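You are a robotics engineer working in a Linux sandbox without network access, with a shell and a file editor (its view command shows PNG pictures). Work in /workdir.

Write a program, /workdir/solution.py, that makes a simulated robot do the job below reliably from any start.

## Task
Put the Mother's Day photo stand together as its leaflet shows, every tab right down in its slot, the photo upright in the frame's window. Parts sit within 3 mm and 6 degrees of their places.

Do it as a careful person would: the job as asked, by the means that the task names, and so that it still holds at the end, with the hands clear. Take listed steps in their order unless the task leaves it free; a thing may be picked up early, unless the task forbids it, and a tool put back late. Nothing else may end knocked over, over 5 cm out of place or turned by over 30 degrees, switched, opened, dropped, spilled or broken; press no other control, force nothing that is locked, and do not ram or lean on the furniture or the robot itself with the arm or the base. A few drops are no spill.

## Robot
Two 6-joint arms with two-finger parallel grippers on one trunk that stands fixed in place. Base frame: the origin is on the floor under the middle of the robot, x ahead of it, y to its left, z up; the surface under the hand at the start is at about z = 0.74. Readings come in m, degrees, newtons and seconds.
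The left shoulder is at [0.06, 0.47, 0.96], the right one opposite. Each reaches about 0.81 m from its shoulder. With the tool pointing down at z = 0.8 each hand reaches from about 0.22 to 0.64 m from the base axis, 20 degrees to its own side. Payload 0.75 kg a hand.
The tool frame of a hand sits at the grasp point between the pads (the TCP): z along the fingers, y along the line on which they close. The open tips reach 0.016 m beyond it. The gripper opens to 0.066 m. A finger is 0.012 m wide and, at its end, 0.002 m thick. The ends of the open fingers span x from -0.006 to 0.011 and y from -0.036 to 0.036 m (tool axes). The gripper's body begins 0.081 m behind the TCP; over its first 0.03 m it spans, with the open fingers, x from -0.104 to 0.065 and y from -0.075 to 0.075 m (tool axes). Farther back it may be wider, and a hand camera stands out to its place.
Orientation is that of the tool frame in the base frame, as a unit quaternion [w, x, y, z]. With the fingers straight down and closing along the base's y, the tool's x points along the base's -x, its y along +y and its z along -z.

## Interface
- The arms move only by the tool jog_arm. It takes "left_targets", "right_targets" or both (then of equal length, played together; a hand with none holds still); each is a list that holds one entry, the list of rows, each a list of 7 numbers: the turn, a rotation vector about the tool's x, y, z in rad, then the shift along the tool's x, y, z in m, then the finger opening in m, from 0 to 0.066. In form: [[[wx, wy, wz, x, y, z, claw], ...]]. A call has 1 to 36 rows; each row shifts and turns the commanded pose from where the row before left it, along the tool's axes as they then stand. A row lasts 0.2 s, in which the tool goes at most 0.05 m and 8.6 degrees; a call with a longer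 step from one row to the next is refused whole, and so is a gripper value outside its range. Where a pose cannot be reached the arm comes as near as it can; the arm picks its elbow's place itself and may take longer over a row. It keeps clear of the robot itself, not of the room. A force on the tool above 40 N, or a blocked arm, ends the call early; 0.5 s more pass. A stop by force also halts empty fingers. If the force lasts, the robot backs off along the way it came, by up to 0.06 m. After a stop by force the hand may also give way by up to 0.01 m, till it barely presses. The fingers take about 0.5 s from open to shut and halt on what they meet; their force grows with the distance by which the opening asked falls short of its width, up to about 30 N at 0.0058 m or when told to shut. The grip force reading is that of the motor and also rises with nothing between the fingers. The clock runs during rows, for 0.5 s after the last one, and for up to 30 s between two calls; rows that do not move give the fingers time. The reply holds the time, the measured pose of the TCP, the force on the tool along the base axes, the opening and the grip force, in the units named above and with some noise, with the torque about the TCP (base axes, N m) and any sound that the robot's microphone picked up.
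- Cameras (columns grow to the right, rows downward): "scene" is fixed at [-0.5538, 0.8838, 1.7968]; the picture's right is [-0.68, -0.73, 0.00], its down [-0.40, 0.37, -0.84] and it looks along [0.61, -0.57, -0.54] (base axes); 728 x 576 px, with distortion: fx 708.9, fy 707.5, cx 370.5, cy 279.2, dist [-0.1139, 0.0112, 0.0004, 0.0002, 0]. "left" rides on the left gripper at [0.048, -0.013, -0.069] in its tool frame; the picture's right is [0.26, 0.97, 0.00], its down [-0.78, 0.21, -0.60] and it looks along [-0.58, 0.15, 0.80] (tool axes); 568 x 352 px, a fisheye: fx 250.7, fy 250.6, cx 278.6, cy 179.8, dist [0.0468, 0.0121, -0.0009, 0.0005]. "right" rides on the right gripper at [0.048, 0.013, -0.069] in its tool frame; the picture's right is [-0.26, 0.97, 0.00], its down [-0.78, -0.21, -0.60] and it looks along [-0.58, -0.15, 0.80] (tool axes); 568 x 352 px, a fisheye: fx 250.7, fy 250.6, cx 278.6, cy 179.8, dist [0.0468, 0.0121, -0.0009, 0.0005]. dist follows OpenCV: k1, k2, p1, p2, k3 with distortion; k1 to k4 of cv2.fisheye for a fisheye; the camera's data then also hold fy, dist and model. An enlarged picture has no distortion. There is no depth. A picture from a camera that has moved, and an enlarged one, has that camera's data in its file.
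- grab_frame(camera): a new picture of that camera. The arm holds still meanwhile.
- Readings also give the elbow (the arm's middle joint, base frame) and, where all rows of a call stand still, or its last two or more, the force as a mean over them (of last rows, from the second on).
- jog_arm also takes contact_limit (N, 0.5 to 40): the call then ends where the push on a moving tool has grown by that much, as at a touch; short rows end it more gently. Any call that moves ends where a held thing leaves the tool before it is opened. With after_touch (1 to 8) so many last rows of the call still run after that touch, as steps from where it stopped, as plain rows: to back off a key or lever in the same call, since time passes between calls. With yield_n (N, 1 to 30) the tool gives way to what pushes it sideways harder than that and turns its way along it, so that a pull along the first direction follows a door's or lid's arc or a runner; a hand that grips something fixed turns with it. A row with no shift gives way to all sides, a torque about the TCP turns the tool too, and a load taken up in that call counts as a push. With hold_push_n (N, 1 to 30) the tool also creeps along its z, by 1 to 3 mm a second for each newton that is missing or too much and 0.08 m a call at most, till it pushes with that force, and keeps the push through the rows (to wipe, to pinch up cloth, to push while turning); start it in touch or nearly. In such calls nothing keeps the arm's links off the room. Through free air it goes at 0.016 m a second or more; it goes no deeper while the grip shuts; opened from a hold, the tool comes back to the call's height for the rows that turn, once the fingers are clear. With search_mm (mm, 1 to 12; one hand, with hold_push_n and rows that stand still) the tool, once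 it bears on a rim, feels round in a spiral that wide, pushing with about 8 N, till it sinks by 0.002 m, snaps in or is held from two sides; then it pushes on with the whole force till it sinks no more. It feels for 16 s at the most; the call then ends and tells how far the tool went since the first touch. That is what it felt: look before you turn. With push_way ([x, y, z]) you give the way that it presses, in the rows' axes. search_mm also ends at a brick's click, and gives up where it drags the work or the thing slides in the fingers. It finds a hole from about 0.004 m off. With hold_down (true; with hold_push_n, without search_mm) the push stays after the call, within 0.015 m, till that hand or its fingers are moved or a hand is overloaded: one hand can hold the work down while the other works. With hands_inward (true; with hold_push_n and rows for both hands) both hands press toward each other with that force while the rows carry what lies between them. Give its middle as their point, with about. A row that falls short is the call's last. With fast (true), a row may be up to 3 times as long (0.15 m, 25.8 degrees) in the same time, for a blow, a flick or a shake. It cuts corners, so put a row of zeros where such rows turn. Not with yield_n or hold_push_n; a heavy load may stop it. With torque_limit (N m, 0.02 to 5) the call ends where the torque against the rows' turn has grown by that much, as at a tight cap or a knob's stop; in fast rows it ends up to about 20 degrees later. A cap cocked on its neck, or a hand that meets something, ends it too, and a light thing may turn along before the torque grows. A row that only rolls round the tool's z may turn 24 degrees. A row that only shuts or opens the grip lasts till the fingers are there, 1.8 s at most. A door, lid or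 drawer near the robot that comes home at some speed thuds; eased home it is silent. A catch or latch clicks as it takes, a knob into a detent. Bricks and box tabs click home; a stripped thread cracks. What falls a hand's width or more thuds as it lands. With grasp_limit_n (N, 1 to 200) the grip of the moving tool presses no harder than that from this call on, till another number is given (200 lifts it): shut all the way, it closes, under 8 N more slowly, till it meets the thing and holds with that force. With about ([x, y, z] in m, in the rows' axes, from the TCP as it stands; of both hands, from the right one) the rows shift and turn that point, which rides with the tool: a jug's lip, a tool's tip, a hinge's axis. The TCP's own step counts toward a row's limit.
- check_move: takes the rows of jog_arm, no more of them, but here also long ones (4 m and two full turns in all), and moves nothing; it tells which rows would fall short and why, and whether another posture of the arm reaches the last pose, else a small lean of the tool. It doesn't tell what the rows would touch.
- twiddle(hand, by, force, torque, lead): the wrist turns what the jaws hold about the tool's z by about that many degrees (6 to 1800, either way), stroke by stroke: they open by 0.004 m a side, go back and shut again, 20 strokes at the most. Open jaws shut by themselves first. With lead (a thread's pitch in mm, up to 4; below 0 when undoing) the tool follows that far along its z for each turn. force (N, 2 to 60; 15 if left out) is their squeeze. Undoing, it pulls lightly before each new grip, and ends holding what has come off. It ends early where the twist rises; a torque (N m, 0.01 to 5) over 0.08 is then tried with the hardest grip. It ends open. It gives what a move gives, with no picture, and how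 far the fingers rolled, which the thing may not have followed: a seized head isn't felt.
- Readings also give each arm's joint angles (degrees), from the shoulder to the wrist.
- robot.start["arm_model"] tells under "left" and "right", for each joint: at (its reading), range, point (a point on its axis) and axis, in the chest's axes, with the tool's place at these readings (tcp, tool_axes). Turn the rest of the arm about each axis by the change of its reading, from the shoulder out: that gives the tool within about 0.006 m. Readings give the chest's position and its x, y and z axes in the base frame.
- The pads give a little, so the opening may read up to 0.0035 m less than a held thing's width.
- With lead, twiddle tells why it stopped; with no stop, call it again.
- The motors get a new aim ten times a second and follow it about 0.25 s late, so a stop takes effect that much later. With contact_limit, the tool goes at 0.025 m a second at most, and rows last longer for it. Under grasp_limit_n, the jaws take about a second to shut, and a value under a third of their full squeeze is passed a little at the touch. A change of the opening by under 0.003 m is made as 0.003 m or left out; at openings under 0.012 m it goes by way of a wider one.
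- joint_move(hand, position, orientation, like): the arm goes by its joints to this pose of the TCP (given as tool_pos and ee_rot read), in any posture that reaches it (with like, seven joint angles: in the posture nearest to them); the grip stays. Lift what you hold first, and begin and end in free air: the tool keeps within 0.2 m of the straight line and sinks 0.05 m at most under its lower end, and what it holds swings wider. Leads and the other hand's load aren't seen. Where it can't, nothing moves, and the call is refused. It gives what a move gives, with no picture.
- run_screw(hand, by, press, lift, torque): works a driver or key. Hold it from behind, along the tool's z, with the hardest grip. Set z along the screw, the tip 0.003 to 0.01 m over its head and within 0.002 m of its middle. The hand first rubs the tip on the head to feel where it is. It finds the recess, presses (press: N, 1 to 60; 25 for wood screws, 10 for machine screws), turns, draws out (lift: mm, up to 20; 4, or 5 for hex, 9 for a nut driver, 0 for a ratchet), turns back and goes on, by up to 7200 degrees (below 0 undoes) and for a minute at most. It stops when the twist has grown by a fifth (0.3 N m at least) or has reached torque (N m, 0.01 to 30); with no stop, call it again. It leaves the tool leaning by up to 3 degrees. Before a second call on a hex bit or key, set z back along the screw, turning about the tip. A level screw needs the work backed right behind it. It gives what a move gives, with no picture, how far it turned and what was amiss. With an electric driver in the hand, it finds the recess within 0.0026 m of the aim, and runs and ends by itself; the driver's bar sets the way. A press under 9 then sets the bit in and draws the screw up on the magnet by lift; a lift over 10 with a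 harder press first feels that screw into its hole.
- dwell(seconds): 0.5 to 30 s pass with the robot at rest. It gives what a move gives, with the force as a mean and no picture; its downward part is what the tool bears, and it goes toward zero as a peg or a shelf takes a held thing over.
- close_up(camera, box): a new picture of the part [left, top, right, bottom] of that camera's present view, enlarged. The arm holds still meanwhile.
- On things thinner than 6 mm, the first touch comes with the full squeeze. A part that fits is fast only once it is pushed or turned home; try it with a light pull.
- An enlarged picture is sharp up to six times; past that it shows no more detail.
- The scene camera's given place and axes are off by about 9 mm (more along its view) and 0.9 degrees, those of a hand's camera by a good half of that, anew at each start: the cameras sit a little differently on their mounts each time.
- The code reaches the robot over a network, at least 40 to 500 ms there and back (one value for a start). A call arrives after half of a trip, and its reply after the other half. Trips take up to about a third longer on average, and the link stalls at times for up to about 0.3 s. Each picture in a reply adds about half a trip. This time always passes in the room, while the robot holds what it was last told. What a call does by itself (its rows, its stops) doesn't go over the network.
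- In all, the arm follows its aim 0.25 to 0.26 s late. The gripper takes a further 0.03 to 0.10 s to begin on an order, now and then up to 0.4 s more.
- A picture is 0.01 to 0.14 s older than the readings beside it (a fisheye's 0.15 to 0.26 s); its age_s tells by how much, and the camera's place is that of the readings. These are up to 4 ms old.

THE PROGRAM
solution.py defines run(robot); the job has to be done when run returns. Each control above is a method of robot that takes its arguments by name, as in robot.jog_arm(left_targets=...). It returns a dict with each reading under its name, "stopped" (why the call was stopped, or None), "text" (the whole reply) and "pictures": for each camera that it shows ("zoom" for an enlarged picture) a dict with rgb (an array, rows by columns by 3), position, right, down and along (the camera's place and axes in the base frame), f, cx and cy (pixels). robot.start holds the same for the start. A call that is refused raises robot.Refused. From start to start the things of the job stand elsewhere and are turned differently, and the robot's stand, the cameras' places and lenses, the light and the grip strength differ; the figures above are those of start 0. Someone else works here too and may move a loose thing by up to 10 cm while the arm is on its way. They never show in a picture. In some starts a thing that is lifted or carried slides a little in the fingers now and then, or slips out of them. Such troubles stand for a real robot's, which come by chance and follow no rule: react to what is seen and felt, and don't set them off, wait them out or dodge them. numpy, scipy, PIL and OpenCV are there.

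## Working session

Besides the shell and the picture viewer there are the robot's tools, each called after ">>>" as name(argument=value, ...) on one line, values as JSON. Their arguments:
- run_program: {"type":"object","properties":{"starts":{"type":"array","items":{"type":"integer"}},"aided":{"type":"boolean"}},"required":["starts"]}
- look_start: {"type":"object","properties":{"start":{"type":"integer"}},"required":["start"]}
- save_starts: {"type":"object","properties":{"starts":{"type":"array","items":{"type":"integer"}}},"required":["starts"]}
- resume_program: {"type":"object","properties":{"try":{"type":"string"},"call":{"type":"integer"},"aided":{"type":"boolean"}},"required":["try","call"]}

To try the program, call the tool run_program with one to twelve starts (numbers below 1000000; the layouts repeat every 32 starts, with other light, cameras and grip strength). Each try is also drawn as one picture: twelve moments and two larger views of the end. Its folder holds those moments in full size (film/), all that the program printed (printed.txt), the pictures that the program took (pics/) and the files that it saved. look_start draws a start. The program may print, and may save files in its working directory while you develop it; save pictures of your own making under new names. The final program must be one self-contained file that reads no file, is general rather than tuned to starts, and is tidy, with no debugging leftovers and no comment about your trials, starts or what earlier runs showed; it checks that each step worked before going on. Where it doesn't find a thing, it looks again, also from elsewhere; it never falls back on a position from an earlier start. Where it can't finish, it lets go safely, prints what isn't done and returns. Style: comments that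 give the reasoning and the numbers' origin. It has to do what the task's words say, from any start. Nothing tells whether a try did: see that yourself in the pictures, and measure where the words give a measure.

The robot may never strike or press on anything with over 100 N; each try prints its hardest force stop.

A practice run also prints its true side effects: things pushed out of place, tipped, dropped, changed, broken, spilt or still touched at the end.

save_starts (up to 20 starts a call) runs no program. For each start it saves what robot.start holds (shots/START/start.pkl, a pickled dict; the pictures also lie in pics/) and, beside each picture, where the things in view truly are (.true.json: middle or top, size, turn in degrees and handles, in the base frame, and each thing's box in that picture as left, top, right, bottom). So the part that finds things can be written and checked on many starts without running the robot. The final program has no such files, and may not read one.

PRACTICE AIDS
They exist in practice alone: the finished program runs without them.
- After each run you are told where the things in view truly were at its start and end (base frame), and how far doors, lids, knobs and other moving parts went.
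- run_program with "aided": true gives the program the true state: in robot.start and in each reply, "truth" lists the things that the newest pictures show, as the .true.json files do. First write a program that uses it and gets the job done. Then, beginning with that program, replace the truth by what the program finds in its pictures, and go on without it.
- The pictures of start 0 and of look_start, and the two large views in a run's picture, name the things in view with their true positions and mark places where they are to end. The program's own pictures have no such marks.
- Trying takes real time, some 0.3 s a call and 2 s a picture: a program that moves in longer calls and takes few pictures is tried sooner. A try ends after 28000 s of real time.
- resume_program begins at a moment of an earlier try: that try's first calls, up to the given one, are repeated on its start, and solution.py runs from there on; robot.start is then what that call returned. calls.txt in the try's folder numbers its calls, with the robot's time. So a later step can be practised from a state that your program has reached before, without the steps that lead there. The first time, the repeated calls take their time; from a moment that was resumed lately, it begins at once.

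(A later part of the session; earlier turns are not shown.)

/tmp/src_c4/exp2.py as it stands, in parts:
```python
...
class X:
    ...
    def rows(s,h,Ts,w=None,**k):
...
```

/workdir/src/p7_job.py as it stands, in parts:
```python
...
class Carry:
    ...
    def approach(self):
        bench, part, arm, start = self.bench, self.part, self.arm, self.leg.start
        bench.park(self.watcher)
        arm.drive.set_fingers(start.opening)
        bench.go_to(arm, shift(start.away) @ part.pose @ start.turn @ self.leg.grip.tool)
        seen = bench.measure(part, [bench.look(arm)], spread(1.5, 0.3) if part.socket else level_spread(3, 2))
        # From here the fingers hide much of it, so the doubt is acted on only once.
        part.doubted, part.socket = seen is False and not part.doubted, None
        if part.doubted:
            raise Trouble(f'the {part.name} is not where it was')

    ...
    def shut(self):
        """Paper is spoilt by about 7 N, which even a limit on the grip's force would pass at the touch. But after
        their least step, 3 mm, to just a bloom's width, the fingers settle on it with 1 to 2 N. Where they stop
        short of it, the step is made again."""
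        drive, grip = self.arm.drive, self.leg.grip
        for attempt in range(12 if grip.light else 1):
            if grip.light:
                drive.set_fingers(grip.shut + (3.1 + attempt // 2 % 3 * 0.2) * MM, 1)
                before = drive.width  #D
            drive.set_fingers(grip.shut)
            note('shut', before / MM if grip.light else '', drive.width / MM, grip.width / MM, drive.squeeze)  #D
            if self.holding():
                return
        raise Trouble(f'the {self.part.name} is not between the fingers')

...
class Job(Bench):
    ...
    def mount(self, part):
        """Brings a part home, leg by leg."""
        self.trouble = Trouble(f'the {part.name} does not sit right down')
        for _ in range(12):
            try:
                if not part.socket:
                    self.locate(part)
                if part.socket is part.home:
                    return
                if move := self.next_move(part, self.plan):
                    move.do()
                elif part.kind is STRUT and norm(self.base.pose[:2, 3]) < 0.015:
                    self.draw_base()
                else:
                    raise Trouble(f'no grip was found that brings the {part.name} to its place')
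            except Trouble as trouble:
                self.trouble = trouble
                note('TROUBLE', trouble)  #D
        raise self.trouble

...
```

>>> run_program(starts=[0,3,4,7,9,13,21,2], aided=true)

```text
start 0: the program ran to its end; ended at 1971 s after 732 calls; force stops 0; side effects: none; picture: runs/026_start0/film.png
truly, at the start (base frame, m): pocket frame middle [0.587, 0.259, 0.831], turned -90.0 degrees; mounted photo middle [0.504, 0.259, 0.81], turned -90.0 degrees; heart crest middle [0.417, 0.259, 0.779], turned -90.0 degrees; sloping strut middle [0.571, -0.341, 0.799], turned -90.0 degrees; navy dress form middle [0.587, -0.241, 0.84], turned -90.0 degrees; little sun hat middle [0.399, -0.004, 0.757], turned -91.0 degrees; letter m middle [0.497, -0.206, 0.772], turned -90.0 degrees; letter o middle [0.497, -0.336, 0.773], turned -90.0 degrees; letter m middle [0.497, -0.271, 0.772], turned -90.0 degrees; matchbox planter middle [0.342, -0.16, 0.763], turned 150.0 degrees; short paper rose middle [0.538, -0.162, 0.758], turned 113.0 degrees; short paper rose middle [0.363, -0.051, 0.758], turned 59.0 degrees; tall paper rose middle [0.376, -0.331, 0.755], turned -25.0 degrees; photo stand project board middle [0.462, -0.006, 0.753], turned -90.0 degrees; slotted base middle [0.502, -0.006, 0.759], turned -90.0 degrees
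truly, at the end (base frame, m): pocket frame middle [0.514, 0.046, 0.838], turned -90.0 degrees; mounted photo middle [0.513, 0.046, 0.845], turned -90.0 degrees; heart crest middle [0.514, 0.046, 0.935], turned -90.0 degrees; sloping strut middle [0.539, 0.047, 0.805], turned -90.0 degrees; navy dress form middle [0.527, -0.068, 0.847], turned -90.0 degrees; little sun hat middle [0.528, -0.068, 0.935], turned -66.0 degrees; letter m middle [0.471, 0.011, 0.779], turned -90.0 degrees; letter o middle [0.471, 0.048, 0.779], turned -90.0 degrees; letter m middle [0.47, 0.084, 0.779], turned -91.0 degrees; matchbox planter middle [0.474, -0.096, 0.777], turned 90.0 degrees; short paper rose middle [0.475, -0.078, 0.797], turned -179.0 degrees; short paper rose middle [0.473, -0.113, 0.797], turned 151.0 degrees; tall paper rose middle [0.473, -0.095, 0.808], turned 90.0 degrees; cardboard base middle [0.618, 0.458, 0.745], turned 93.0 degrees
The photo stand is put together.
732 calls 2142 s, cpu 134

start 3: the program ran to its end; ended at 3589 s after 1518 calls; force stops 0; side effects: none; picture: runs/026_start3/film.png
truly, at the start (base frame, m): pocket frame middle [0.587, 0.259, 0.831], turned -90.0 degrees; mounted photo middle [0.504, 0.259, 0.81], turned -90.0 degrees; heart crest middle [0.417, 0.259, 0.779], turned -90.0 degrees; sloping strut middle [0.571, -0.341, 0.799], turned -90.0 degrees; navy dress form middle [0.587, -0.241, 0.84], turned -90.0 degrees; little sun hat middle [0.284, 0.183, 0.755], turned -175.0 degrees; letter m middle [0.497, -0.206, 0.772], turned -90.0 degrees; letter o middle [0.497, -0.336, 0.773], turned -90.0 degrees; letter m middle [0.497, -0.271, 0.772], turned -90.0 degrees; matchbox planter middle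 [0.343, -0.412, 0.752], turned -172.0 degrees; short paper rose middle [0.307, -0.031, 0.758], turned -4.0 degrees; short paper rose middle [0.368, -0.299, 0.758], turned -8.0 degrees; tall paper rose middle [0.466, -0.199, 0.755], turned -175.0 degrees; photo stand project board middle [0.462, -0.006, 0.753], turned -90.0 degrees; slotted base middle [0.502, -0.006, 0.759], turned -90.0 degrees
truly, at the end (base frame, m): pocket frame middle [0.512, 0.048, 0.838], turned -90.0 degrees; mounted photo middle [0.512, 0.047, 0.845], turned -90.0 degrees; heart crest middle [0.512, 0.047, 0.935], turned -90.0 degrees; sloping strut middle [0.537, 0.048, 0.805], turned -90.0 degrees; navy dress form middle [0.526, -0.067, 0.847], turned -90.0 degrees; little sun hat middle [0.526, -0.067, 0.935], turned -30.0 degrees; letter m middle [0.469, 0.012, 0.779], turned -90.0 degrees; letter o middle [0.469, 0.049, 0.779], turned -90.0 degrees; letter m middle [0.469, 0.086, 0.779], turned -90.0 degrees; matchbox planter middle [0.473, -0.094, 0.777], turned -90.0 degrees; short paper rose middle [0.308, -0.039, 0.758], turned -16.0 degrees; short paper rose middle [0.366, -0.278, 0.758], turned -9.0 degrees; tall paper rose middle [0.452, -0.209, 0.755], turned 137.0 degrees; cardboard base middle [0.662, 0.506, 0.745], turned 100.0 degrees
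FAILED first short rose
FAILED second short rose
FAILED tall rose
Not in place: first short rose, second short rose, tall rose.
1518 calls 3386 s, cpu 201

start 4: the program ran to its end; ended at 5246 s after 2258 calls; force stops 0; side effects: stand rose1 broken; stand rose2 broken; picture: runs/026_start4/film.png
truly, at the start (base frame, m): pocket frame middle [0.587, 0.259, 0.831], turned -90.0 degrees; mounted photo middle [0.504, 0.259, 0.81], turned -90.0 degrees; heart crest middle [0.417, 0.259, 0.779], turned -90.0 degrees; sloping strut middle [0.571, -0.341, 0.799], turned -90.0 degrees; navy dress form middle [0.587, -0.241, 0.84], turned -90.0 degrees; little sun hat middle [0.497, 0.174, 0.757], turned 157.0 degrees; letter m middle [0.497, -0.206, 0.772], turned -90.0 degrees; letter o middle [0.497, -0.336, 0.773], turned -90.0 degrees; letter m middle [0.497, -0.271, 0.772], turned -90.0 degrees; matchbox planter middle [0.299, 0.084, 0.763], turned -38.0 degrees; short paper rose middle [0.608, -0.047, 0.758], turned -149.0 degrees; short paper rose middle [0.624, -0.104, 0.753], turned 96.0 degrees; tall paper rose middle [0.544, -0.206, 0.755], turned -15.0 degrees; photo stand project board middle [0.462, -0.006, 0.753], turned -90.0 degrees; slotted base middle [0.502, -0.006, 0.759], turned -90.0 degrees
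truly, at the end (base frame, m): pocket frame middle [0.514, 0.052, 0.838], turned -90.0 degrees; mounted photo middle [0.513, 0.052, 0.845], turned -90.0 degrees; heart crest middle [0.514, 0.053, 0.935], turned -90.0 degrees; sloping strut middle [0.539, 0.052, 0.805], turned -90.0 degrees; navy dress form middle [0.528, -0.063, 0.847], turned -90.0 degrees; little sun hat middle [0.528, -0.063, 0.935], turned 127.0 degrees; letter m middle [0.471, 0.016, 0.779], turned -90.0 degrees; letter o middle [0.471, 0.053, 0.779], turned -90.0 degrees; letter m middle [0.471, 0.09, 0.779], turned -90.0 degrees; matchbox planter middle [0.474, -0.09, 0.777], turned -90.0 degrees; short paper rose middle [0.642, -0.063, 0.748], turned -21.0 degrees; short paper rose middle [0.625, -0.105, 0.751], turned 107.0 degrees; tall paper rose middle [0.551, -0.196, 0.755], turned -15.0 degrees; cardboard base middle [0.573, 0.493, 0.745], turned 105.0 degrees
FAILED first short rose
FAILED second short rose
FAILED tall rose
Not in place: first short rose, second short rose, tall rose.
2258 calls 6614 s, cpu 1078

start 7: the program ran to its end; ended at 497 s after 156 calls; force stops 0; side effects: none; picture: runs/026_start7/film.png
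truly, at the start (base frame, m): pocket frame middle [0.537, 0.209, 0.831], turned -90.0 degrees; mounted photo middle [0.454, 0.209, 0.81], turned -90.0 degrees; heart crest middle [0.367, 0.209, 0.779], turned -90.0 degrees; sloping strut middle [0.521, -0.391, 0.799], turned -90.0 degrees; navy dress form middle [0.537, -0.291, 0.84], turned -90.0 degrees; little sun hat middle [0.335, -0.196, 0.757], turned -158.0 degrees; letter m middle [0.447, -0.256, 0.772], turned -90.0 degrees; letter o middle [0.447, -0.386, 0.773], turned -90.0 degrees; letter m middle [0.447, -0.321, 0.772], turned -90.0 degrees; matchbox planter middle [0.289, -0.118, 0.763], turned 47.0 degrees; short paper rose middle [0.337, -0.43, 0.758], turned -89.0 degrees; short paper rose middle [0.312, -0.287, 0.758], turned 121.0 degrees; tall paper rose middle [0.319, -0.34, 0.755], turned -31.0 degrees; photo stand project board middle [0.412, -0.056, 0.753], turned -90.0 degrees; slotted base middle [0.452, -0.056, 0.759], turned -90.0 degrees
truly, at the end (base frame, m): pocket frame middle [0.537, 0.209, 0.831], turned -90.0 degrees; mounted photo middle [0.454, 0.209, 0.81], turned -90.0 degrees; heart crest middle [0.367, 0.209, 0.779], turned -90.0 degrees; sloping strut middle [0.49, 0.004, 0.805], turned -90.0 degrees; navy dress form middle [0.537, -0.291, 0.84], turned -90.0 degrees; little sun hat middle [0.335, -0.196, 0.757], turned -158.0 degrees; letter m middle [0.447, -0.256, 0.772], turned -90.0 degrees; letter o middle [0.447, -0.386, 0.773], turned -90.0 degrees; letter m middle [0.447, -0.321, 0.772], turned -90.0 degrees; matchbox planter middle [0.289, -0.118, 0.763], turned 47.0 degrees; short paper rose middle [0.337, -0.43, 0.758], turned -89.0 degrees; short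 paper rose middle [0.312, -0.287, 0.758], turned 121.0 degrees; tall paper rose middle [0.319, -0.339, 0.756], turned -31.0 degrees; slotted base middle [0.456, -0.051, 0.759], turned -90.0 degrees; photo stand project board middle [0.412, -0.056, 0.753], turned -90.0 degrees; photo stand leaflet middle [0.731, -0.103, 0.873], turned -99.0 degrees
@ turns[0] @ shift(-heart)
                        ~~~~~^^^
IndexError: index 0 is out of bounds for axis 0 with size 0

156 calls 604 s, cpu 62

start 9: the program ran to its end; ended at 437 s after 126 calls; force stops 0; side effects: none; picture: runs/026_start9/film.png
truly, at the start (base frame, m): pocket frame middle [0.637, 0.259, 0.831], turned -90.0 degrees; mounted photo middle [0.554, 0.259, 0.81], turned -90.0 degrees; heart crest middle [0.467, 0.259, 0.779], turned -90.0 degrees; sloping strut middle [0.621, -0.341, 0.799], turned -90.0 degrees; navy dress form middle [0.637, -0.241, 0.84], turned -90.0 degrees; little sun hat middle [0.349, 0.005, 0.757], turned 69.0 degrees; letter m middle [0.547, -0.206, 0.772], turned -90.0 degrees; letter o middle [0.547, -0.336, 0.773], turned -90.0 degrees; letter m middle [0.547, -0.271, 0.772], turned -90.0 degrees; matchbox planter middle [0.356, -0.214, 0.763], turned -145.0 degrees; short paper rose middle [0.323, -0.094, 0.765], turned 11.0 degrees; short paper rose middle [0.449, -0.162, 0.758], turned -130.0 degrees; tall paper rose middle [0.491, -0.18, 0.755], turned 47.0 degrees; photo stand project board middle [0.512, -0.006, 0.753], turned -90.0 degrees; slotted base middle [0.552, -0.006, 0.759], turned -90.0 degrees
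truly, at the end (base frame, m): pocket frame middle [0.637, 0.259, 0.831], turned -90.0 degrees; mounted photo middle [0.554, 0.259, 0.81], turned -90.0 degrees; heart crest middle [0.467, 0.259, 0.779], turned -90.0 degrees; sloping strut middle [0.559, 0.039, 0.805], turned -89.0 degrees; navy dress form middle [0.637, -0.241, 0.84], turned -90.0 degrees; little sun hat middle [0.349, 0.005, 0.757], turned 69.0 degrees; letter m middle [0.547, -0.206, 0.772], turned -90.0 degrees; letter o middle [0.547, -0.336, 0.773], turned -90.0 degrees; letter m middle [0.547, -0.271, 0.772], turned -90.0 degrees; matchbox planter middle [0.356, -0.214, 0.763], turned -145.0 degrees; short paper rose middle [0.447, -0.161, 0.758], turned -130.0 degrees; tall paper rose middle [0.491, -0.18, 0.755], turned 47.0 degrees; slotted base middle [0.526, -0.016, 0.759], turned -90.0 degrees; photo stand project board middle [0.512, -0.006, 0.753], turned -90.0 degrees; photo stand leaflet middle [0.816, 0.037, 0.873], turned -94.0 degrees
@ turns[0] @ shift(-heart)
                        ~~~~~^^^
IndexError: index 0 is out of bounds for axis 0 with size 0

126 calls 650 s, cpu 57

start 13: the program ran to its end; ended at 924 s after 327 calls; force stops 0; side effects: none; picture: runs/026_start13/film.png
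truly, at the start (base frame, m): pocket frame middle [0.587, 0.259, 0.831], turned -90.0 degrees; mounted photo middle [0.504, 0.259, 0.81], turned -90.0 degrees; heart crest middle [0.417, 0.259, 0.779], turned -90.0 degrees; sloping strut middle [0.571, -0.341, 0.799], turned -90.0 degrees; navy dress form middle [0.587, -0.241, 0.84], turned -90.0 degrees; little sun hat middle [0.284, -0.156, 0.755], turned 104.0 degrees; letter m middle [0.497, -0.206, 0.772], turned -90.0 degrees; letter o middle [0.497, -0.336, 0.773], turned -90.0 degrees; letter m middle [0.497, -0.271, 0.772], turned -90.0 degrees; matchbox planter middle [0.366, 0.199, 0.763], turned 179.0 degrees; short paper rose middle [0.45, -0.374, 0.758], turned -89.0 degrees; short paper rose middle [0.471, -0.168, 0.758], turned -179.0 degrees; tall paper rose middle [0.386, -0.348, 0.755], turned 29.0 degrees; photo stand project board middle [0.462, -0.006, 0.753], turned -90.0 degrees; slotted base middle [0.502, -0.006, 0.759], turned -90.0 degrees; photo stand leaflet middle [0.767, 0.015, 0.873], turned -91.0 degrees
truly, at the end (base frame, m): pocket frame middle [0.516, 0.054, 0.838], turned -91.0 degrees; mounted photo middle [0.516, 0.055, 0.845], turned -91.0 degrees; heart crest middle [0.516, 0.055, 0.935], turned -91.0 degrees; sloping strut middle [0.541, 0.053, 0.805], turned -91.0 degrees; navy dress form middle [0.527, -0.061, 0.847], turned -92.0 degrees; little sun hat middle [0.526, -0.061, 0.935], turned -27.0 degrees; letter m middle [0.497, -0.206, 0.772], turned -90.0 degrees; letter o middle [0.473, 0.057, 0.779], turned -91.0 degrees; letter m middle [0.497, -0.271, 0.772], turned -90.0 degrees; matchbox planter middle [0.366, 0.199, 0.763], turned 179.0 degrees; short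 paper rose middle [0.441, -0.375, 0.758], turned -89.0 degrees; short paper rose middle [0.47, -0.159, 0.758], turned -179.0 degrees; tall paper rose middle [0.386, -0.348, 0.755], turned 29.0 degrees; slotted base middle [0.506, 0.0, 0.759], turned -92.0 degrees; photo stand project board middle [0.462, -0.006, 0.753], turned -90.0 degrees; photo stand leaflet middle [0.767, 0.015, 0.873], turned -91.0 degrees
@ turns[0] @ shift(-heart)
                        ~~~~~^^^
IndexError: index 0 is out of bounds for axis 0 with size 0

327 calls 1077 s, cpu 80

start 21: the program ran to its end; ended at 2861 s after 1273 calls; force stops 0; side effects: stand rose0 broken; picture: runs/026_start21/film.png
truly, at the start (base frame, m): pocket frame middle [0.587, 0.259, 0.831], turned -90.0 degrees; mounted photo middle [0.504, 0.259, 0.81], turned -90.0 degrees; heart crest middle [0.417, 0.259, 0.779], turned -90.0 degrees; sloping strut middle [0.571, -0.341, 0.799], turned -90.0 degrees; navy dress form middle [0.587, -0.241, 0.84], turned -90.0 degrees; little sun hat middle [0.597, -0.064, 0.757], turned 7.0 degrees; letter m middle [0.497, -0.206, 0.772], turned -90.0 degrees; letter o middle [0.497, -0.336, 0.773], turned -90.0 degrees; letter m middle [0.497, -0.271, 0.772], turned -90.0 degrees; matchbox planter middle [0.351, -0.401, 0.76], turned -124.0 degrees; short paper rose middle [0.454, -0.245, 0.758], turned -152.0 degrees; short paper rose middle [0.325, -0.329, 0.758], turned 128.0 degrees; tall paper rose middle [0.309, -0.127, 0.754], turned -91.0 degrees; photo stand project board middle [0.462, -0.006, 0.753], turned -90.0 degrees; slotted base middle [0.502, -0.006, 0.759], turned -90.0 degrees; photo stand leaflet middle [0.75, 0.058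, 0.873], turned -90.0 degrees
truly, at the end (base frame, m): pocket frame middle [0.511, 0.055, 0.838], turned -90.0 degrees; mounted photo middle [0.51, 0.055, 0.845], turned -90.0 degrees; heart crest middle [0.511, 0.054, 0.935], turned -90.0 degrees; sloping strut middle [0.536, 0.055, 0.805], turned -90.0 degrees; navy dress form middle [0.525, -0.06, 0.847], turned -89.0 degrees; little sun hat middle [0.525, -0.06, 0.935], turned -88.0 degrees; letter m middle [0.468, 0.019, 0.779], turned -89.0 degrees; letter o middle [0.468, 0.056, 0.779], turned -90.0 degrees; letter m middle [0.468, 0.093, 0.779], turned -90.0 degrees; matchbox planter middle [0.472, -0.087, 0.777], turned 90.0 degrees; short paper rose middle [0.471, -0.103, 0.797], turned 162.0 degrees; short paper rose middle [0.33, -0.324, 0.758], turned 127.0 degrees; tall paper rose middle [0.306, -0.129, 0.754], turned -84.0 degrees
FAILED second short rose
FAILED tall rose
Not in place: second short rose, tall rose.
1273 calls 2632 s, cpu 171

start 2: the program ran to its end; ended at 3717 s after 1139 calls; force stops 0; side effects: none; picture: runs/026_start2/film.png
truly, at the start (base frame, m): pocket frame middle [0.587, 0.259, 0.831], turned -90.0 degrees; mounted photo middle [0.504, 0.259, 0.81], turned -90.0 degrees; heart crest middle [0.417, 0.259, 0.779], turned -90.0 degrees; sloping strut middle [0.571, -0.341, 0.799], turned -90.0 degrees; navy dress form middle [0.587, -0.241, 0.84], turned -90.0 degrees; little sun hat middle [0.398, -0.17, 0.757], turned 166.0 degrees; letter m middle [0.497, -0.206, 0.772], turned -90.0 degrees; letter o middle [0.497, -0.336, 0.773], turned -90.0 degrees; letter m middle [0.497, -0.271, 0.772], turned -90.0 degrees; matchbox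 planter middle [0.364, 0.192, 0.763], turned -125.0 degrees; short paper rose middle [0.277, -0.035, 0.749], turned 4.0 degrees; short paper rose middle [0.582, -0.374, 0.758], turned -82.0 degrees; tall paper rose middle [0.395, -0.071, 0.755], turned 171.0 degrees; slotted base middle [0.502, -0.006, 0.759], turned -90.0 degrees; photo stand project board middle [0.462, -0.006, 0.753], turned -90.0 degrees; photo stand leaflet middle [0.776, 0.064, 0.873], turned -87.0 degrees
truly, at the end (base frame, m): pocket frame middle [0.516, 0.051, 0.838], turned -91.0 degrees; mounted photo middle [0.516, 0.052, 0.845], turned -91.0 degrees; heart crest middle [0.516, 0.051, 0.935], turned -90.0 degrees; sloping strut middle [0.541, 0.051, 0.805], turned -91.0 degrees; navy dress form middle [0.529, -0.064, 0.847], turned -91.0 degrees; little sun hat middle [0.529, -0.064, 0.935], turned 106.0 degrees; letter m middle [0.473, 0.015, 0.779], turned -91.0 degrees; letter o middle [0.473, 0.053, 0.779], turned -91.0 degrees; letter m middle [0.474, 0.09, 0.779], turned -91.0 degrees; matchbox planter middle [0.476, -0.09, 0.777], turned -91.0 degrees; short paper rose middle [0.476, -0.107, 0.797], turned 119.0 degrees; short paper rose middle [0.475, -0.073, 0.797], turned 103.0 degrees; tall paper rose middle [0.475, -0.091, 0.808], turned 60.0 degrees; cardboard base middle [0.635, 0.486, 0.745], turned 73.0 degrees
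The photo stand is put together.
1139 calls 3250 s, cpu 195
```

```bash
cd /workdir; for s in 0 2 3 4 7 9 13 21; do echo "== $s"; grep -E "^\[[0-9]+\] (IN|DONE|TROUBLE|FAILED|BACK|ASIDE)" runs/026_start$s/notes.txt | grep -v BACK | sed -E 's/short rose/SR/;s/ the / /;s/letter //;s/TROUBLE/T/;s/is not between the fingers/nogrip/;s/is not where it was/moved/;s/no grip was found that brings the/noplan/;s/ to its place//' | uniq -c -f1 | sed -E 's/^ +1 //;s/^ +([0-9]+) /\1x/' | grep -v DONE | tr '\n' ';' | cut -c1-1300; echo; done; grep -E "NUDGE|ASIDE|TROUBLE|^[^[]" /tmp/m3 | uniq -f1 | head
```

```text
== 0
[187] IN strut 18;[218] IN frame 1;[287] IN photo 7;[319] IN heart crest 1;[348] IN dress form 1;[389] IN hat 1;[418] IN O 1;2x[449] IN left M 1;[519] IN right M 1;[559] IN planter 1;[616] IN first SR 1;[659] IN second SR 1;[722] IN tall rose 1;

== 2
[90] IN strut 4;[122] IN frame 2;[151] IN photo 1;[182] IN heart crest 1;[240] IN dress form 5;[281] IN hat 1;[322] IN O 3;[443] IN left M 15;[476] IN left M 2;[510] IN right M 2;[553] IN planter 1;[587] T first SR has left the fingers;[650] T first SR is elsewhere;[687] IN first SR 1;[718] T second SR has left the fingers;[782] T second SR is elsewhere;[808] T second SR has left the fingers;[865] T second SR is elsewhere;[887] T right arm stopped: stopped in row 3 (right hand): the held thing left the tool; the commanded pose is now the measured one;[923] IN second SR 1;[963] T tall rose has left the fingers;[1026] T tall rose is elsewhere;2x[1056] T tall rose has left the fingers;[1130] IN tall rose 1;

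== 3
[79] IN strut 2;[108] IN frame 1;[137] IN photo 1;[169] IN heart crest 1;[202] IN dress form 2;[241] IN hat 1;[291] IN O 3;[333] IN left M 3;[364] IN left M 1;[397] IN right M 2;[440] IN planter 2;8x[502] T first SR nogrip;[808] FAILED first SR too long;3x[831] T right arm stopped: stopped in row 4 (right hand): the held thing left the tool; the commanded pose is now the measured one;7x[914] T second SR nogrip;[1168] FAILED second SR too long;8x[1211] T tall rose nogrip;[1516] FAILED tall rose too long;

== 4
[52] ASIDE first SR inf;[95] T first SR nogrip;[95] ASIDE first SR inf;[139] T first SR nogrip;[139] ASIDE first SR inf;[184] T first SR nogrip;[184] ASIDE first SR inf;[227] T first SR nogrip;[227] ASIDE first SR inf;[270] T first SR nogrip;[270] ASIDE second SR inf;[316] T second SR nogrip;[316] ASIDE second SR inf;[360] T second SR nogrip;[360] ASIDE second SR inf;[404] T second SR nogrip;[404] ASIDE second SR inf;[450] T second SR nogrip;[450] ASIDE second SR inf;[495] T second SR nogrip;[522] IN strut 2;[527] ASIDE first SR inf;[572] T first SR nogrip;[572] ASIDE first SR inf;[614] T first SR nogrip;[614] ASIDE first SR inf;[660] T first SR nogrip;[660] ASIDE first SR inf;[703] T first SR nogrip;[703] ASIDE first SR inf;[746] T first SR nogrip;[746] ASIDE second SR inf;[789] T second SR nogrip;[789] ASIDE second SR inf;[832] T second SR nogrip;[832] ASIDE second SR inf;[876] T second SR nogrip;[876] ASIDE second SR inf;[919] T second SR nogrip;[919] ASIDE second SR inf;[963] T second SR nogrip;[988] IN frame 1;[993] ASIDE second SR inf;[1040] T second SR nogrip;[1040] ASIDE second SR inf;[1083] T second SR nogrip;[1083] ASIDE second SR inf;[1129] T second SR nogrip;[1129] ASIDE second SR inf;[1173] T second SR nogrip;[1173] ASIDE second SR inf;[1216] T second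 SR nogrip;[1238

== 7
[140] IN strut 11;

== 9
[108] IN strut 4;

== 13
[92] IN strut 4;[125] IN frame 2;[166] IN photo 3;[197] IN heart crest 1;[227] IN dress form 1;[279] IN hat 1;[310] IN O 1;

== 21
[52] ASIDE hat inf;[102] IN strut 1;[143] IN frame 3;[181] IN photo 1;[225] IN heart crest 3;[254] IN dress form 1;[304] IN hat 2;[341] IN O 1;2x[385] IN left M 1;[447] IN right M 1;[498] IN planter 3;[530] T right arm stopped: stopped in row 3 (right hand): the held thing left the tool; the commanded pose is now the measured one;[577] IN first SR 1;8x[627] T second SR nogrip;[926] FAILED second SR too long;8x[971] T tall rose nogrip;[1271] FAILED tall rose too long;

[477] TROUBLE no grip was found that brings the tall rose to its place
[486] NUDGE tall rose 7.41 [ -0.     0.   -26.01  11.29 -34.77   0.  ] right [ 0.27  0.   -0.96]
[486] NUDGE tall rose 5.74 [  0.    -0.   -24.06   6.72 -33.63  -0.  ] right [ 0.27  0.   -0.96]
The photo stand is put together.
15 552 433s  {'no grip was found that brings the tall rose to its place': 1}
[42] ASIDE second short rose inf
The photo stand is put together.
23 574 73s  
```

```bash
cd /workdir; for s in 0 2 3 21 4; do echo "== $s"; grep -E "^\[[0-9]+\] (shut [0-9]|pick)" runs/026_start$s/notes.txt | awk '/pick/{if(l)print l; l="";next} {if(!l)l=$1; l=l sprintf(" %.1f>%.1f/%.1f",$3-20,$4,$6)} END{print l}' | awk -v s=$s 'NR<=3 || NR%5==0' | head -9 | cut -c1-180; done
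```

```text
== 0
[583] 2.1>19.2/0.5 2.1>19.5/0.8 2.4>20.5/0.0 3.4>20.5/0.0 3.4>20.5/0.1 3.4>20.5/0.0 3.4>20.5/0.1 3.4>20.5/0.1 3.4>17.6/1.1
[641] 2.4>17.9/1.4
[685] 2.7>19.2/0.5 2.1>19.2/0.5 2.1>19.2/0.7 2.4>20.5/0.0 3.4>20.5/0.1 3.4>20.5/0.1 3.4>20.5/0.1 3.4>20.5/0.0 3.4>20.5/0.0 3.4>20.5/0.1 3.4>17.6/0.9
== 2
[578] 1.2>18.4/0.9 2.4>17.6/1.5
[667] 1.6>18.6/0.2 2.6>17.6/0.9
[712] 2.4>17.6/1.1
[905] 2.6>17.6/1.2
== 3
[477] 2.0>19.2/0.6 2.0>19.4/0.9 2.2>20.3/0.1 3.4>20.3/0.0 3.4>19.6/0.1 2.4>19.6/0.0 2.4>19.6/0.0 2.4>19.6/0.0 2.4>19.6/0.0 2.4>19.6/0.0 2.4>19.6/0.0 2.4>19.6/0.0
[521] 2.4>19.6/0.1 2.4>19.6/0.1 2.4>19.6/0.1 2.4>19.6/0.0 2.4>19.6/0.0 2.4>19.6/0.0 2.4>19.6/0.0 2.4>19.6/0.0 2.4>19.6/0.0 2.4>19.6/0.1 2.4>19.6/0.0 2.4>19.6/0.1
[565] 2.4>19.6/0.1 2.4>19.6/0.2 2.4>19.6/0.1 2.4>19.6/0.2 2.4>19.6/0.1 2.4>19.6/0.0 2.4>19.6/0.0 2.4>19.6/0.0 2.4>19.6/0.1 2.4>19.6/0.1 2.4>19.6/0.1 2.4>19.6/0.0
[653] 2.4>19.6/0.1 2.4>19.6/0.1 2.4>19.6/0.1 2.4>19.6/0.0 2.4>19.6/0.0 2.4>19.6/0.0 2.4>19.6/0.1 2.4>19.6/0.1 2.4>19.6/0.0 2.4>19.6/0.1 2.4>19.6/0.0 2.4>19.6/0.0
[931] 1.9>18.8/0.0 1.9>18.8/0.1 3.0>18.8/0.2 3.0>18.8/0.0 3.0>18.8/0.0 3.0>18.8/0.1 1.9>18.8/0.1 1.9>18.8/0.1 3.0>18.8/0.1 3.0>18.8/0.0 3.0>18.8/0.1 3.0>18.8/0.1
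[1143] 1.9>18.8/0.0 1.9>18.8/0.0 3.0>18.8/0.0 3.0>18.8/0.0 3.0>18.8/0.1 3.0>18.8/0.0 1.9>18.8/0.1 1.9>18.8/0.0 3.0>18.8/0.0 3.0>18.8/0.1 3.0>18.8/0.1 3.0>18.8/0.1
[1359] 3.0>19.0/0.5 2.0>19.0/0.1 2.4>19.6/0.0 2.4>19.6/0.1 2.4>19.6/0.0 2.4>19.4/0.0 2.2>19.4/0.0 2.0>19.2/0.0 2.4>19.6/0.0 2.4>19.6/0.0 2.4>19.6/0.1 2.4>19.4/0.1
== 21
[523] 2.1>19.1/0.8 2.3>19.3/0.2
[547] 2.8>19.6/0.2 2.3>19.1/0.0 1.4>18.4/0.1 1.4>18.4/0.0 1.6>18.6/0.1 1.6>18.6/0.0 0.9>21.2/0.1 1.2>18.2/0.0
[602] 2.1>19.3/0.5 2.3>20.5/0.0 3.5>19.3/0.0 2.3>19.3/0.0 2.3>19.3/0.1 2.3>19.3/0.1 2.3>19.3/0.1 2.3>19.3/0.1 2.3>19.3/0.0 2.3>19.3/0.0 2.3>19.3/0.0 2.3>19.3/0.0
[688] 2.3>19.3/0.2 2.3>19.3/0.1 2.3>19.3/0.1 2.3>19.3/0.1 2.3>19.3/0.1 2.3>19.3/0.0 2.3>19.3/0.1 2.3>19.3/0.1 2.3>19.3/0.0 2.3>19.3/0.0 2.3>19.3/0.0 2.3>19.3/0.1
[901] 2.3>19.3/0.1 2.3>19.3/0.1 2.3>19.3/0.0 2.3>19.3/0.0 2.3>19.3/0.0 2.3>19.3/0.1 2.3>19.3/0.0 2.3>19.3/0.0 2.3>19.3/0.2 2.3>19.3/0.1 2.3>19.3/0.1 2.3>19.3/0.1
[1118] 2.5>19.6/0.0 2.5>19.6/0.1 2.5>19.6/0.1 2.5>19.6/0.1 2.5>19.6/0.1 2.5>19.6/0.2 2.5>19.6/0.1 2.5>19.6/0.0 2.5>19.6/0.1 2.5>19.6/0.0 2.5>19.6/0.0 2.5>19.6/0.1
== 4
[70] 2.2>20.4/0.0 3.4>19.2/0.0 1.6>18.9/0.2 1.9>18.9/0.4 2.8>18.9/0.6 2.5>19.5/0.0 2.5>19.5/0.1 2.5>19.5/0.1 2.5>19.5/0.1 2.5>19.5/0.0 2.5>19.5/0.1 2.5>19.5/0.1
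[114] 2.8>19.8/0.4 2.8>18.9/0.0 2.8>19.8/0.1 2.8>19.8/0.1 2.2>19.2/0.1 2.8>18.9/0.5 1.3>18.6/0.6 2.5>19.2/0.1 1.9>18.9/0.0 2.8>18.9/0.1 2.8>19.2/1.0 2.8>18.9/0.2
[159] 3.1>19.2/0.3 2.2>19.2/0.3 2.2>19.2/0.5 2.2>19.2/0.0 2.2>19.5/0.3 2.5>19.5/0.2 2.5>19.5/0.3 2.5>19.5/0.0 2.5>19.5/0.1 2.5>19.5/0.3 2.5>19.5/0.1 2.2>19.2/0.3
[245] 2.5>19.5/0.1 2.8>19.5/0.0 2.2>19.2/0.1 1.9>18.9/0.1 2.5>19.5/0.1 1.9>18.9/0.0 2.2>19.5/0.0 2.2>19.5/0.0 2.5>19.5/0.2 2.5>19.5/0.2 2.5>19.5/0.0 2.5>19.2/0.0
[470] 2.2>19.2/0.1 2.2>19.5/0.2 2.5>19.5/0.1 2.5>19.5/0.0 2.5>19.5/0.0 2.5>19.5/0.0 2.5>19.5/0.0 2.5>19.5/0.0 2.5>19.5/0.1 2.5>19.5/0.0 2.5>19.5/0.1 2.5>19.5/0.0
[721] 2.5>19.5/0.0 2.5>19.5/0.0 2.5>19.5/0.1 2.2>19.2/0.3 1.9>18.9/0.4 2.2>19.5/0.3 1.6>18.6/0.2 2.5>19.5/0.0 2.5>19.5/0.1 2.5>19.5/0.1 2.2>19.2/0.8 2.8>19.8/0.0
[938] 2.5>19.5/0.1 2.2>19.2/0.1 2.2>19.2/0.3 2.2>19.2/0.1 2.8>18.9/0.1 2.8>19.8/0.0 2.8>18.9/0.2 1.6>18.6/0.2 2.5>19.2/0.0 1.6>18.6/0.6 2.2>19.2/0.0 2.5>19.5/0.1
[1191] 2.8>18.9/0.2 2.2>19.2/0.3 2.5>19.5/0.0 2.5>19.5/0.5 2.2>19.5/0.2 2.5>19.5/0.2 2.5>19.5/0.0 2.2>19.2/0.1 2.2>19.2/0.0 1.9>18.9/0.1 2.8>18.9/0.0 2.8>18.9/0.2
[2057] 2.8>18.9/0.0 2.8>18.9/0.1 2.8>18.9/0.0 2.8>18.9/0.0 2.8>18.9/0.1 2.8>18.9/0.0 2.8>18.9/0.0 2.8>18.9/0.1 2.8>18.9/0.0 2.8>18.9/0.0 2.8>18.9/0.0 2.8>18.9/0.1
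```

```bash
cd /workdir; cat t8.py; cat > g.py <<'E'
import pickle,sys,glob
r,s=sys.argv[1].split('.'); a,b=map(int,sys.argv[2].split('-'))
log=pickle.load(open(glob.glob(f'runs/{int(r):03d}_*start{s}/log.pkl')[0],'rb'))[0]; t=None; out=[]
for i,(n,k,o) in enumerate(log,1):
    if a<=i<=b and n=='jog_arm':
        h='left' if 'left_targets' in k else 'right'; rows=k[h+'_targets'][0]; mv=any(abs(x)>2e-4 for r in rows for x in r[:6])
        out.append(f"{i}{'m' if mv else ''}:{rows[-1][6]*1000:.1f}x{len(rows)}{'L%g'%k['grasp_limit_n'] if 'grasp_limit_n' in k else ''}>{o[h+'_width']*1000:.1f}/{o[h+'_grip_force']} {o['t']-t-.2*len(rows):.1f}s{'!' if o['stopped'] else ''}")
    t=o.get('t',t)
print(' | '.join(out))
E
python3 g.py 26.21 518-566; echo; python3 g.py 26.0 580-602; echo; python3 g.py 26.2 575-590; echo; python3 g.py 26.2 709-720
```

```text
import pickle,glob,sys
for d in sys.argv[1:]:
    log,_,_=pickle.load(open(f'runs/{d}/log.pkl','rb')); out=[]
    for i,(nm,k,o) in enumerate(log):
        for s in('left','right'):
            if s+'_targets' in k and i>50:
                rows=k[s+'_targets'][0]
                if not any(any(r[:6]) for r in rows): out.append(f"{rows[0][6]*1000:.0f}L{k.get('grasp_limit_n','')}+{o['t']-log[i-1][2].get('t',0)-.2*len(rows)-.5:.1f}={o[s+'_width']*1000:.1f}/{o[s+'_grip_force']}".replace('L200','').replace('L+','+')+(('!'+o['stopped'][15]) if o['stopped'] else ''))
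    print(d,*out)
519m:22.5x4>22.1/0.0 1.1s | 520m:22.5x4>22.1/0.1 0.7s | 521m:22.5x5>22.1/0.0 0.7s | 522:22.4x1>22.1/0.1 0.6s | 523:19.3x4>19.1/0.8 0.7s | 524:22.4x1>22.3/0.0 0.8s | 525:19.3x4>19.3/0.2 0.7s | 526:22.6x1>22.3/0.0 1.1s | 527:19.3x4>17.7/0.7 0.8s! | 528m:19.3x2>17.7/1.2 0.7s | 529:22.5x4>22.8/0.0 0.9s | 530m:22.5x13>22.8/0.2 0.7s | 531m:22.5x6>22.8/0.1 0.9s | 534m:22.5x28>22.8/0.0 1.7s | 537m:22.5x25>22.8/0.1 1.6s | 540:22.5x4>22.8/0.1 3.6s | 541m:22.5x32>22.8/0.0 0.8s | 543m:22.5x4>22.8/0.1 1.1s | 544m:22.5x4>22.8/0.1 0.8s | 545m:22.5x5>22.8/0.0 0.7s | 546:22.4x1>22.8/0.1 0.7s | 547:19.3x4>19.6/0.2 1.2s | 548:22.4x1>22.3/0.0 0.7s | 549:19.3x4>19.1/0.0 0.7s | 550:22.6x1>21.4/0.2 1.2s | 551:19.3x4>18.4/0.1 0.7s | 552:22.6x1>21.4/0.0 0.8s | 553:19.3x4>18.4/0.0 0.8s | 554:22.8x1>21.6/0.1 0.8s | 555:19.3x4>18.6/0.1 0.7s | 556:22.8x1>21.6/0.0 1.0s | 557:19.3x4>18.6/0.0 0.7s | 558:22.4x1>20.9/0.0 0.7s | 559:19.3x4>21.2/0.1 0.7s | 560:22.4x1>21.2/0.1 0.6s | 561:19.3x4>18.2/0.0 0.7s | 562m:19.3x11>18.2/0.3 0.8s | 563m:19.3x29>18.2/0.0 0.7s | 564m:19.3x4>18.2/0.3 0.7s | 565m:36.0x36>35.9/0.1 0.8s | 566m:36.0x25>35.9/0.1 0.7s

580m:31.5x5>31.0/0.1 0.7s | 581m:31.5x5>31.0/0.0 0.7s | 582:22.4x1>22.1/0.1 0.9s | 583:19.3x4>19.2/0.5 0.7s | 584:22.4x1>22.1/0.0 1.2s | 585:19.3x4>19.5/0.8 0.7s | 586:22.6x1>22.4/0.0 1.3s | 587:19.3x4>20.5/0.0 1.2s | 588:22.6x1>23.4/0.1 0.7s | 589:19.3x4>20.5/0.0 1.2s | 590:22.8x1>23.4/0.1 1.2s | 591:19.3x4>20.5/0.1 1.7s | 592:22.8x1>23.4/0.0 1.2s | 593:19.3x4>20.5/0.0 1.6s | 594:22.4x1>23.4/0.1 1.3s | 595:19.3x4>20.5/0.1 1.6s | 596:22.4x1>23.4/0.0 1.2s | 597:19.3x4>20.5/0.1 1.3s | 598:22.6x1>23.4/0.2 1.2s | 599:19.3x4>17.6/1.1 0.7s | 600m:19.3x11>17.6/0.7 0.7s | 601m:19.3x36>17.6/1.3 0.8s | 602m:19.3x17>17.6/1.3 0.7s

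575m:24.5x4>24.2/0.0 0.9s | 576m:24.5x5>24.2/0.0 0.9s | 577:22.4x1>21.2/0.0 1.3s | 578:19.3x4>18.4/0.9 1.1s | 579:22.4x1>22.4/0.1 0.9s | 580:19.3x4>17.6/1.5 0.9s | 581m:19.3x11>20.4/0.0 1.0s | 582m:19.3x36>20.4/0.1 0.9s | 583m:19.3x8>20.4/0.1 0.9s | 584m:19.3x5>20.4/0.1 1.0s | 585m:19.3x2>20.4/0.0 0.9s | 586:24.5x4>24.4/0.0 1.1s | 587m:24.5x13>24.4/0.2 1.0s | 588m:24.5x31>24.4/0.1 1.1s

709m:22.5x4>22.4/0.1 0.9s | 710m:22.5x5>22.4/0.1 0.9s | 711:22.4x1>22.4/0.1 0.9s | 712:19.3x4>17.6/1.1 1.0s | 713m:19.3x11>20.4/0.1 0.9s | 714m:19.3x36>20.4/0.0 0.9s | 715m:19.3x5>20.4/0.0 1.0s | 716m:19.3x2>20.4/0.0 0.9s | 717:22.5x4>23.6/0.1 0.9s | 718m:22.5x13>23.6/0.1 0.9s | 719m:22.5x11>23.6/0.0 1.1s
```

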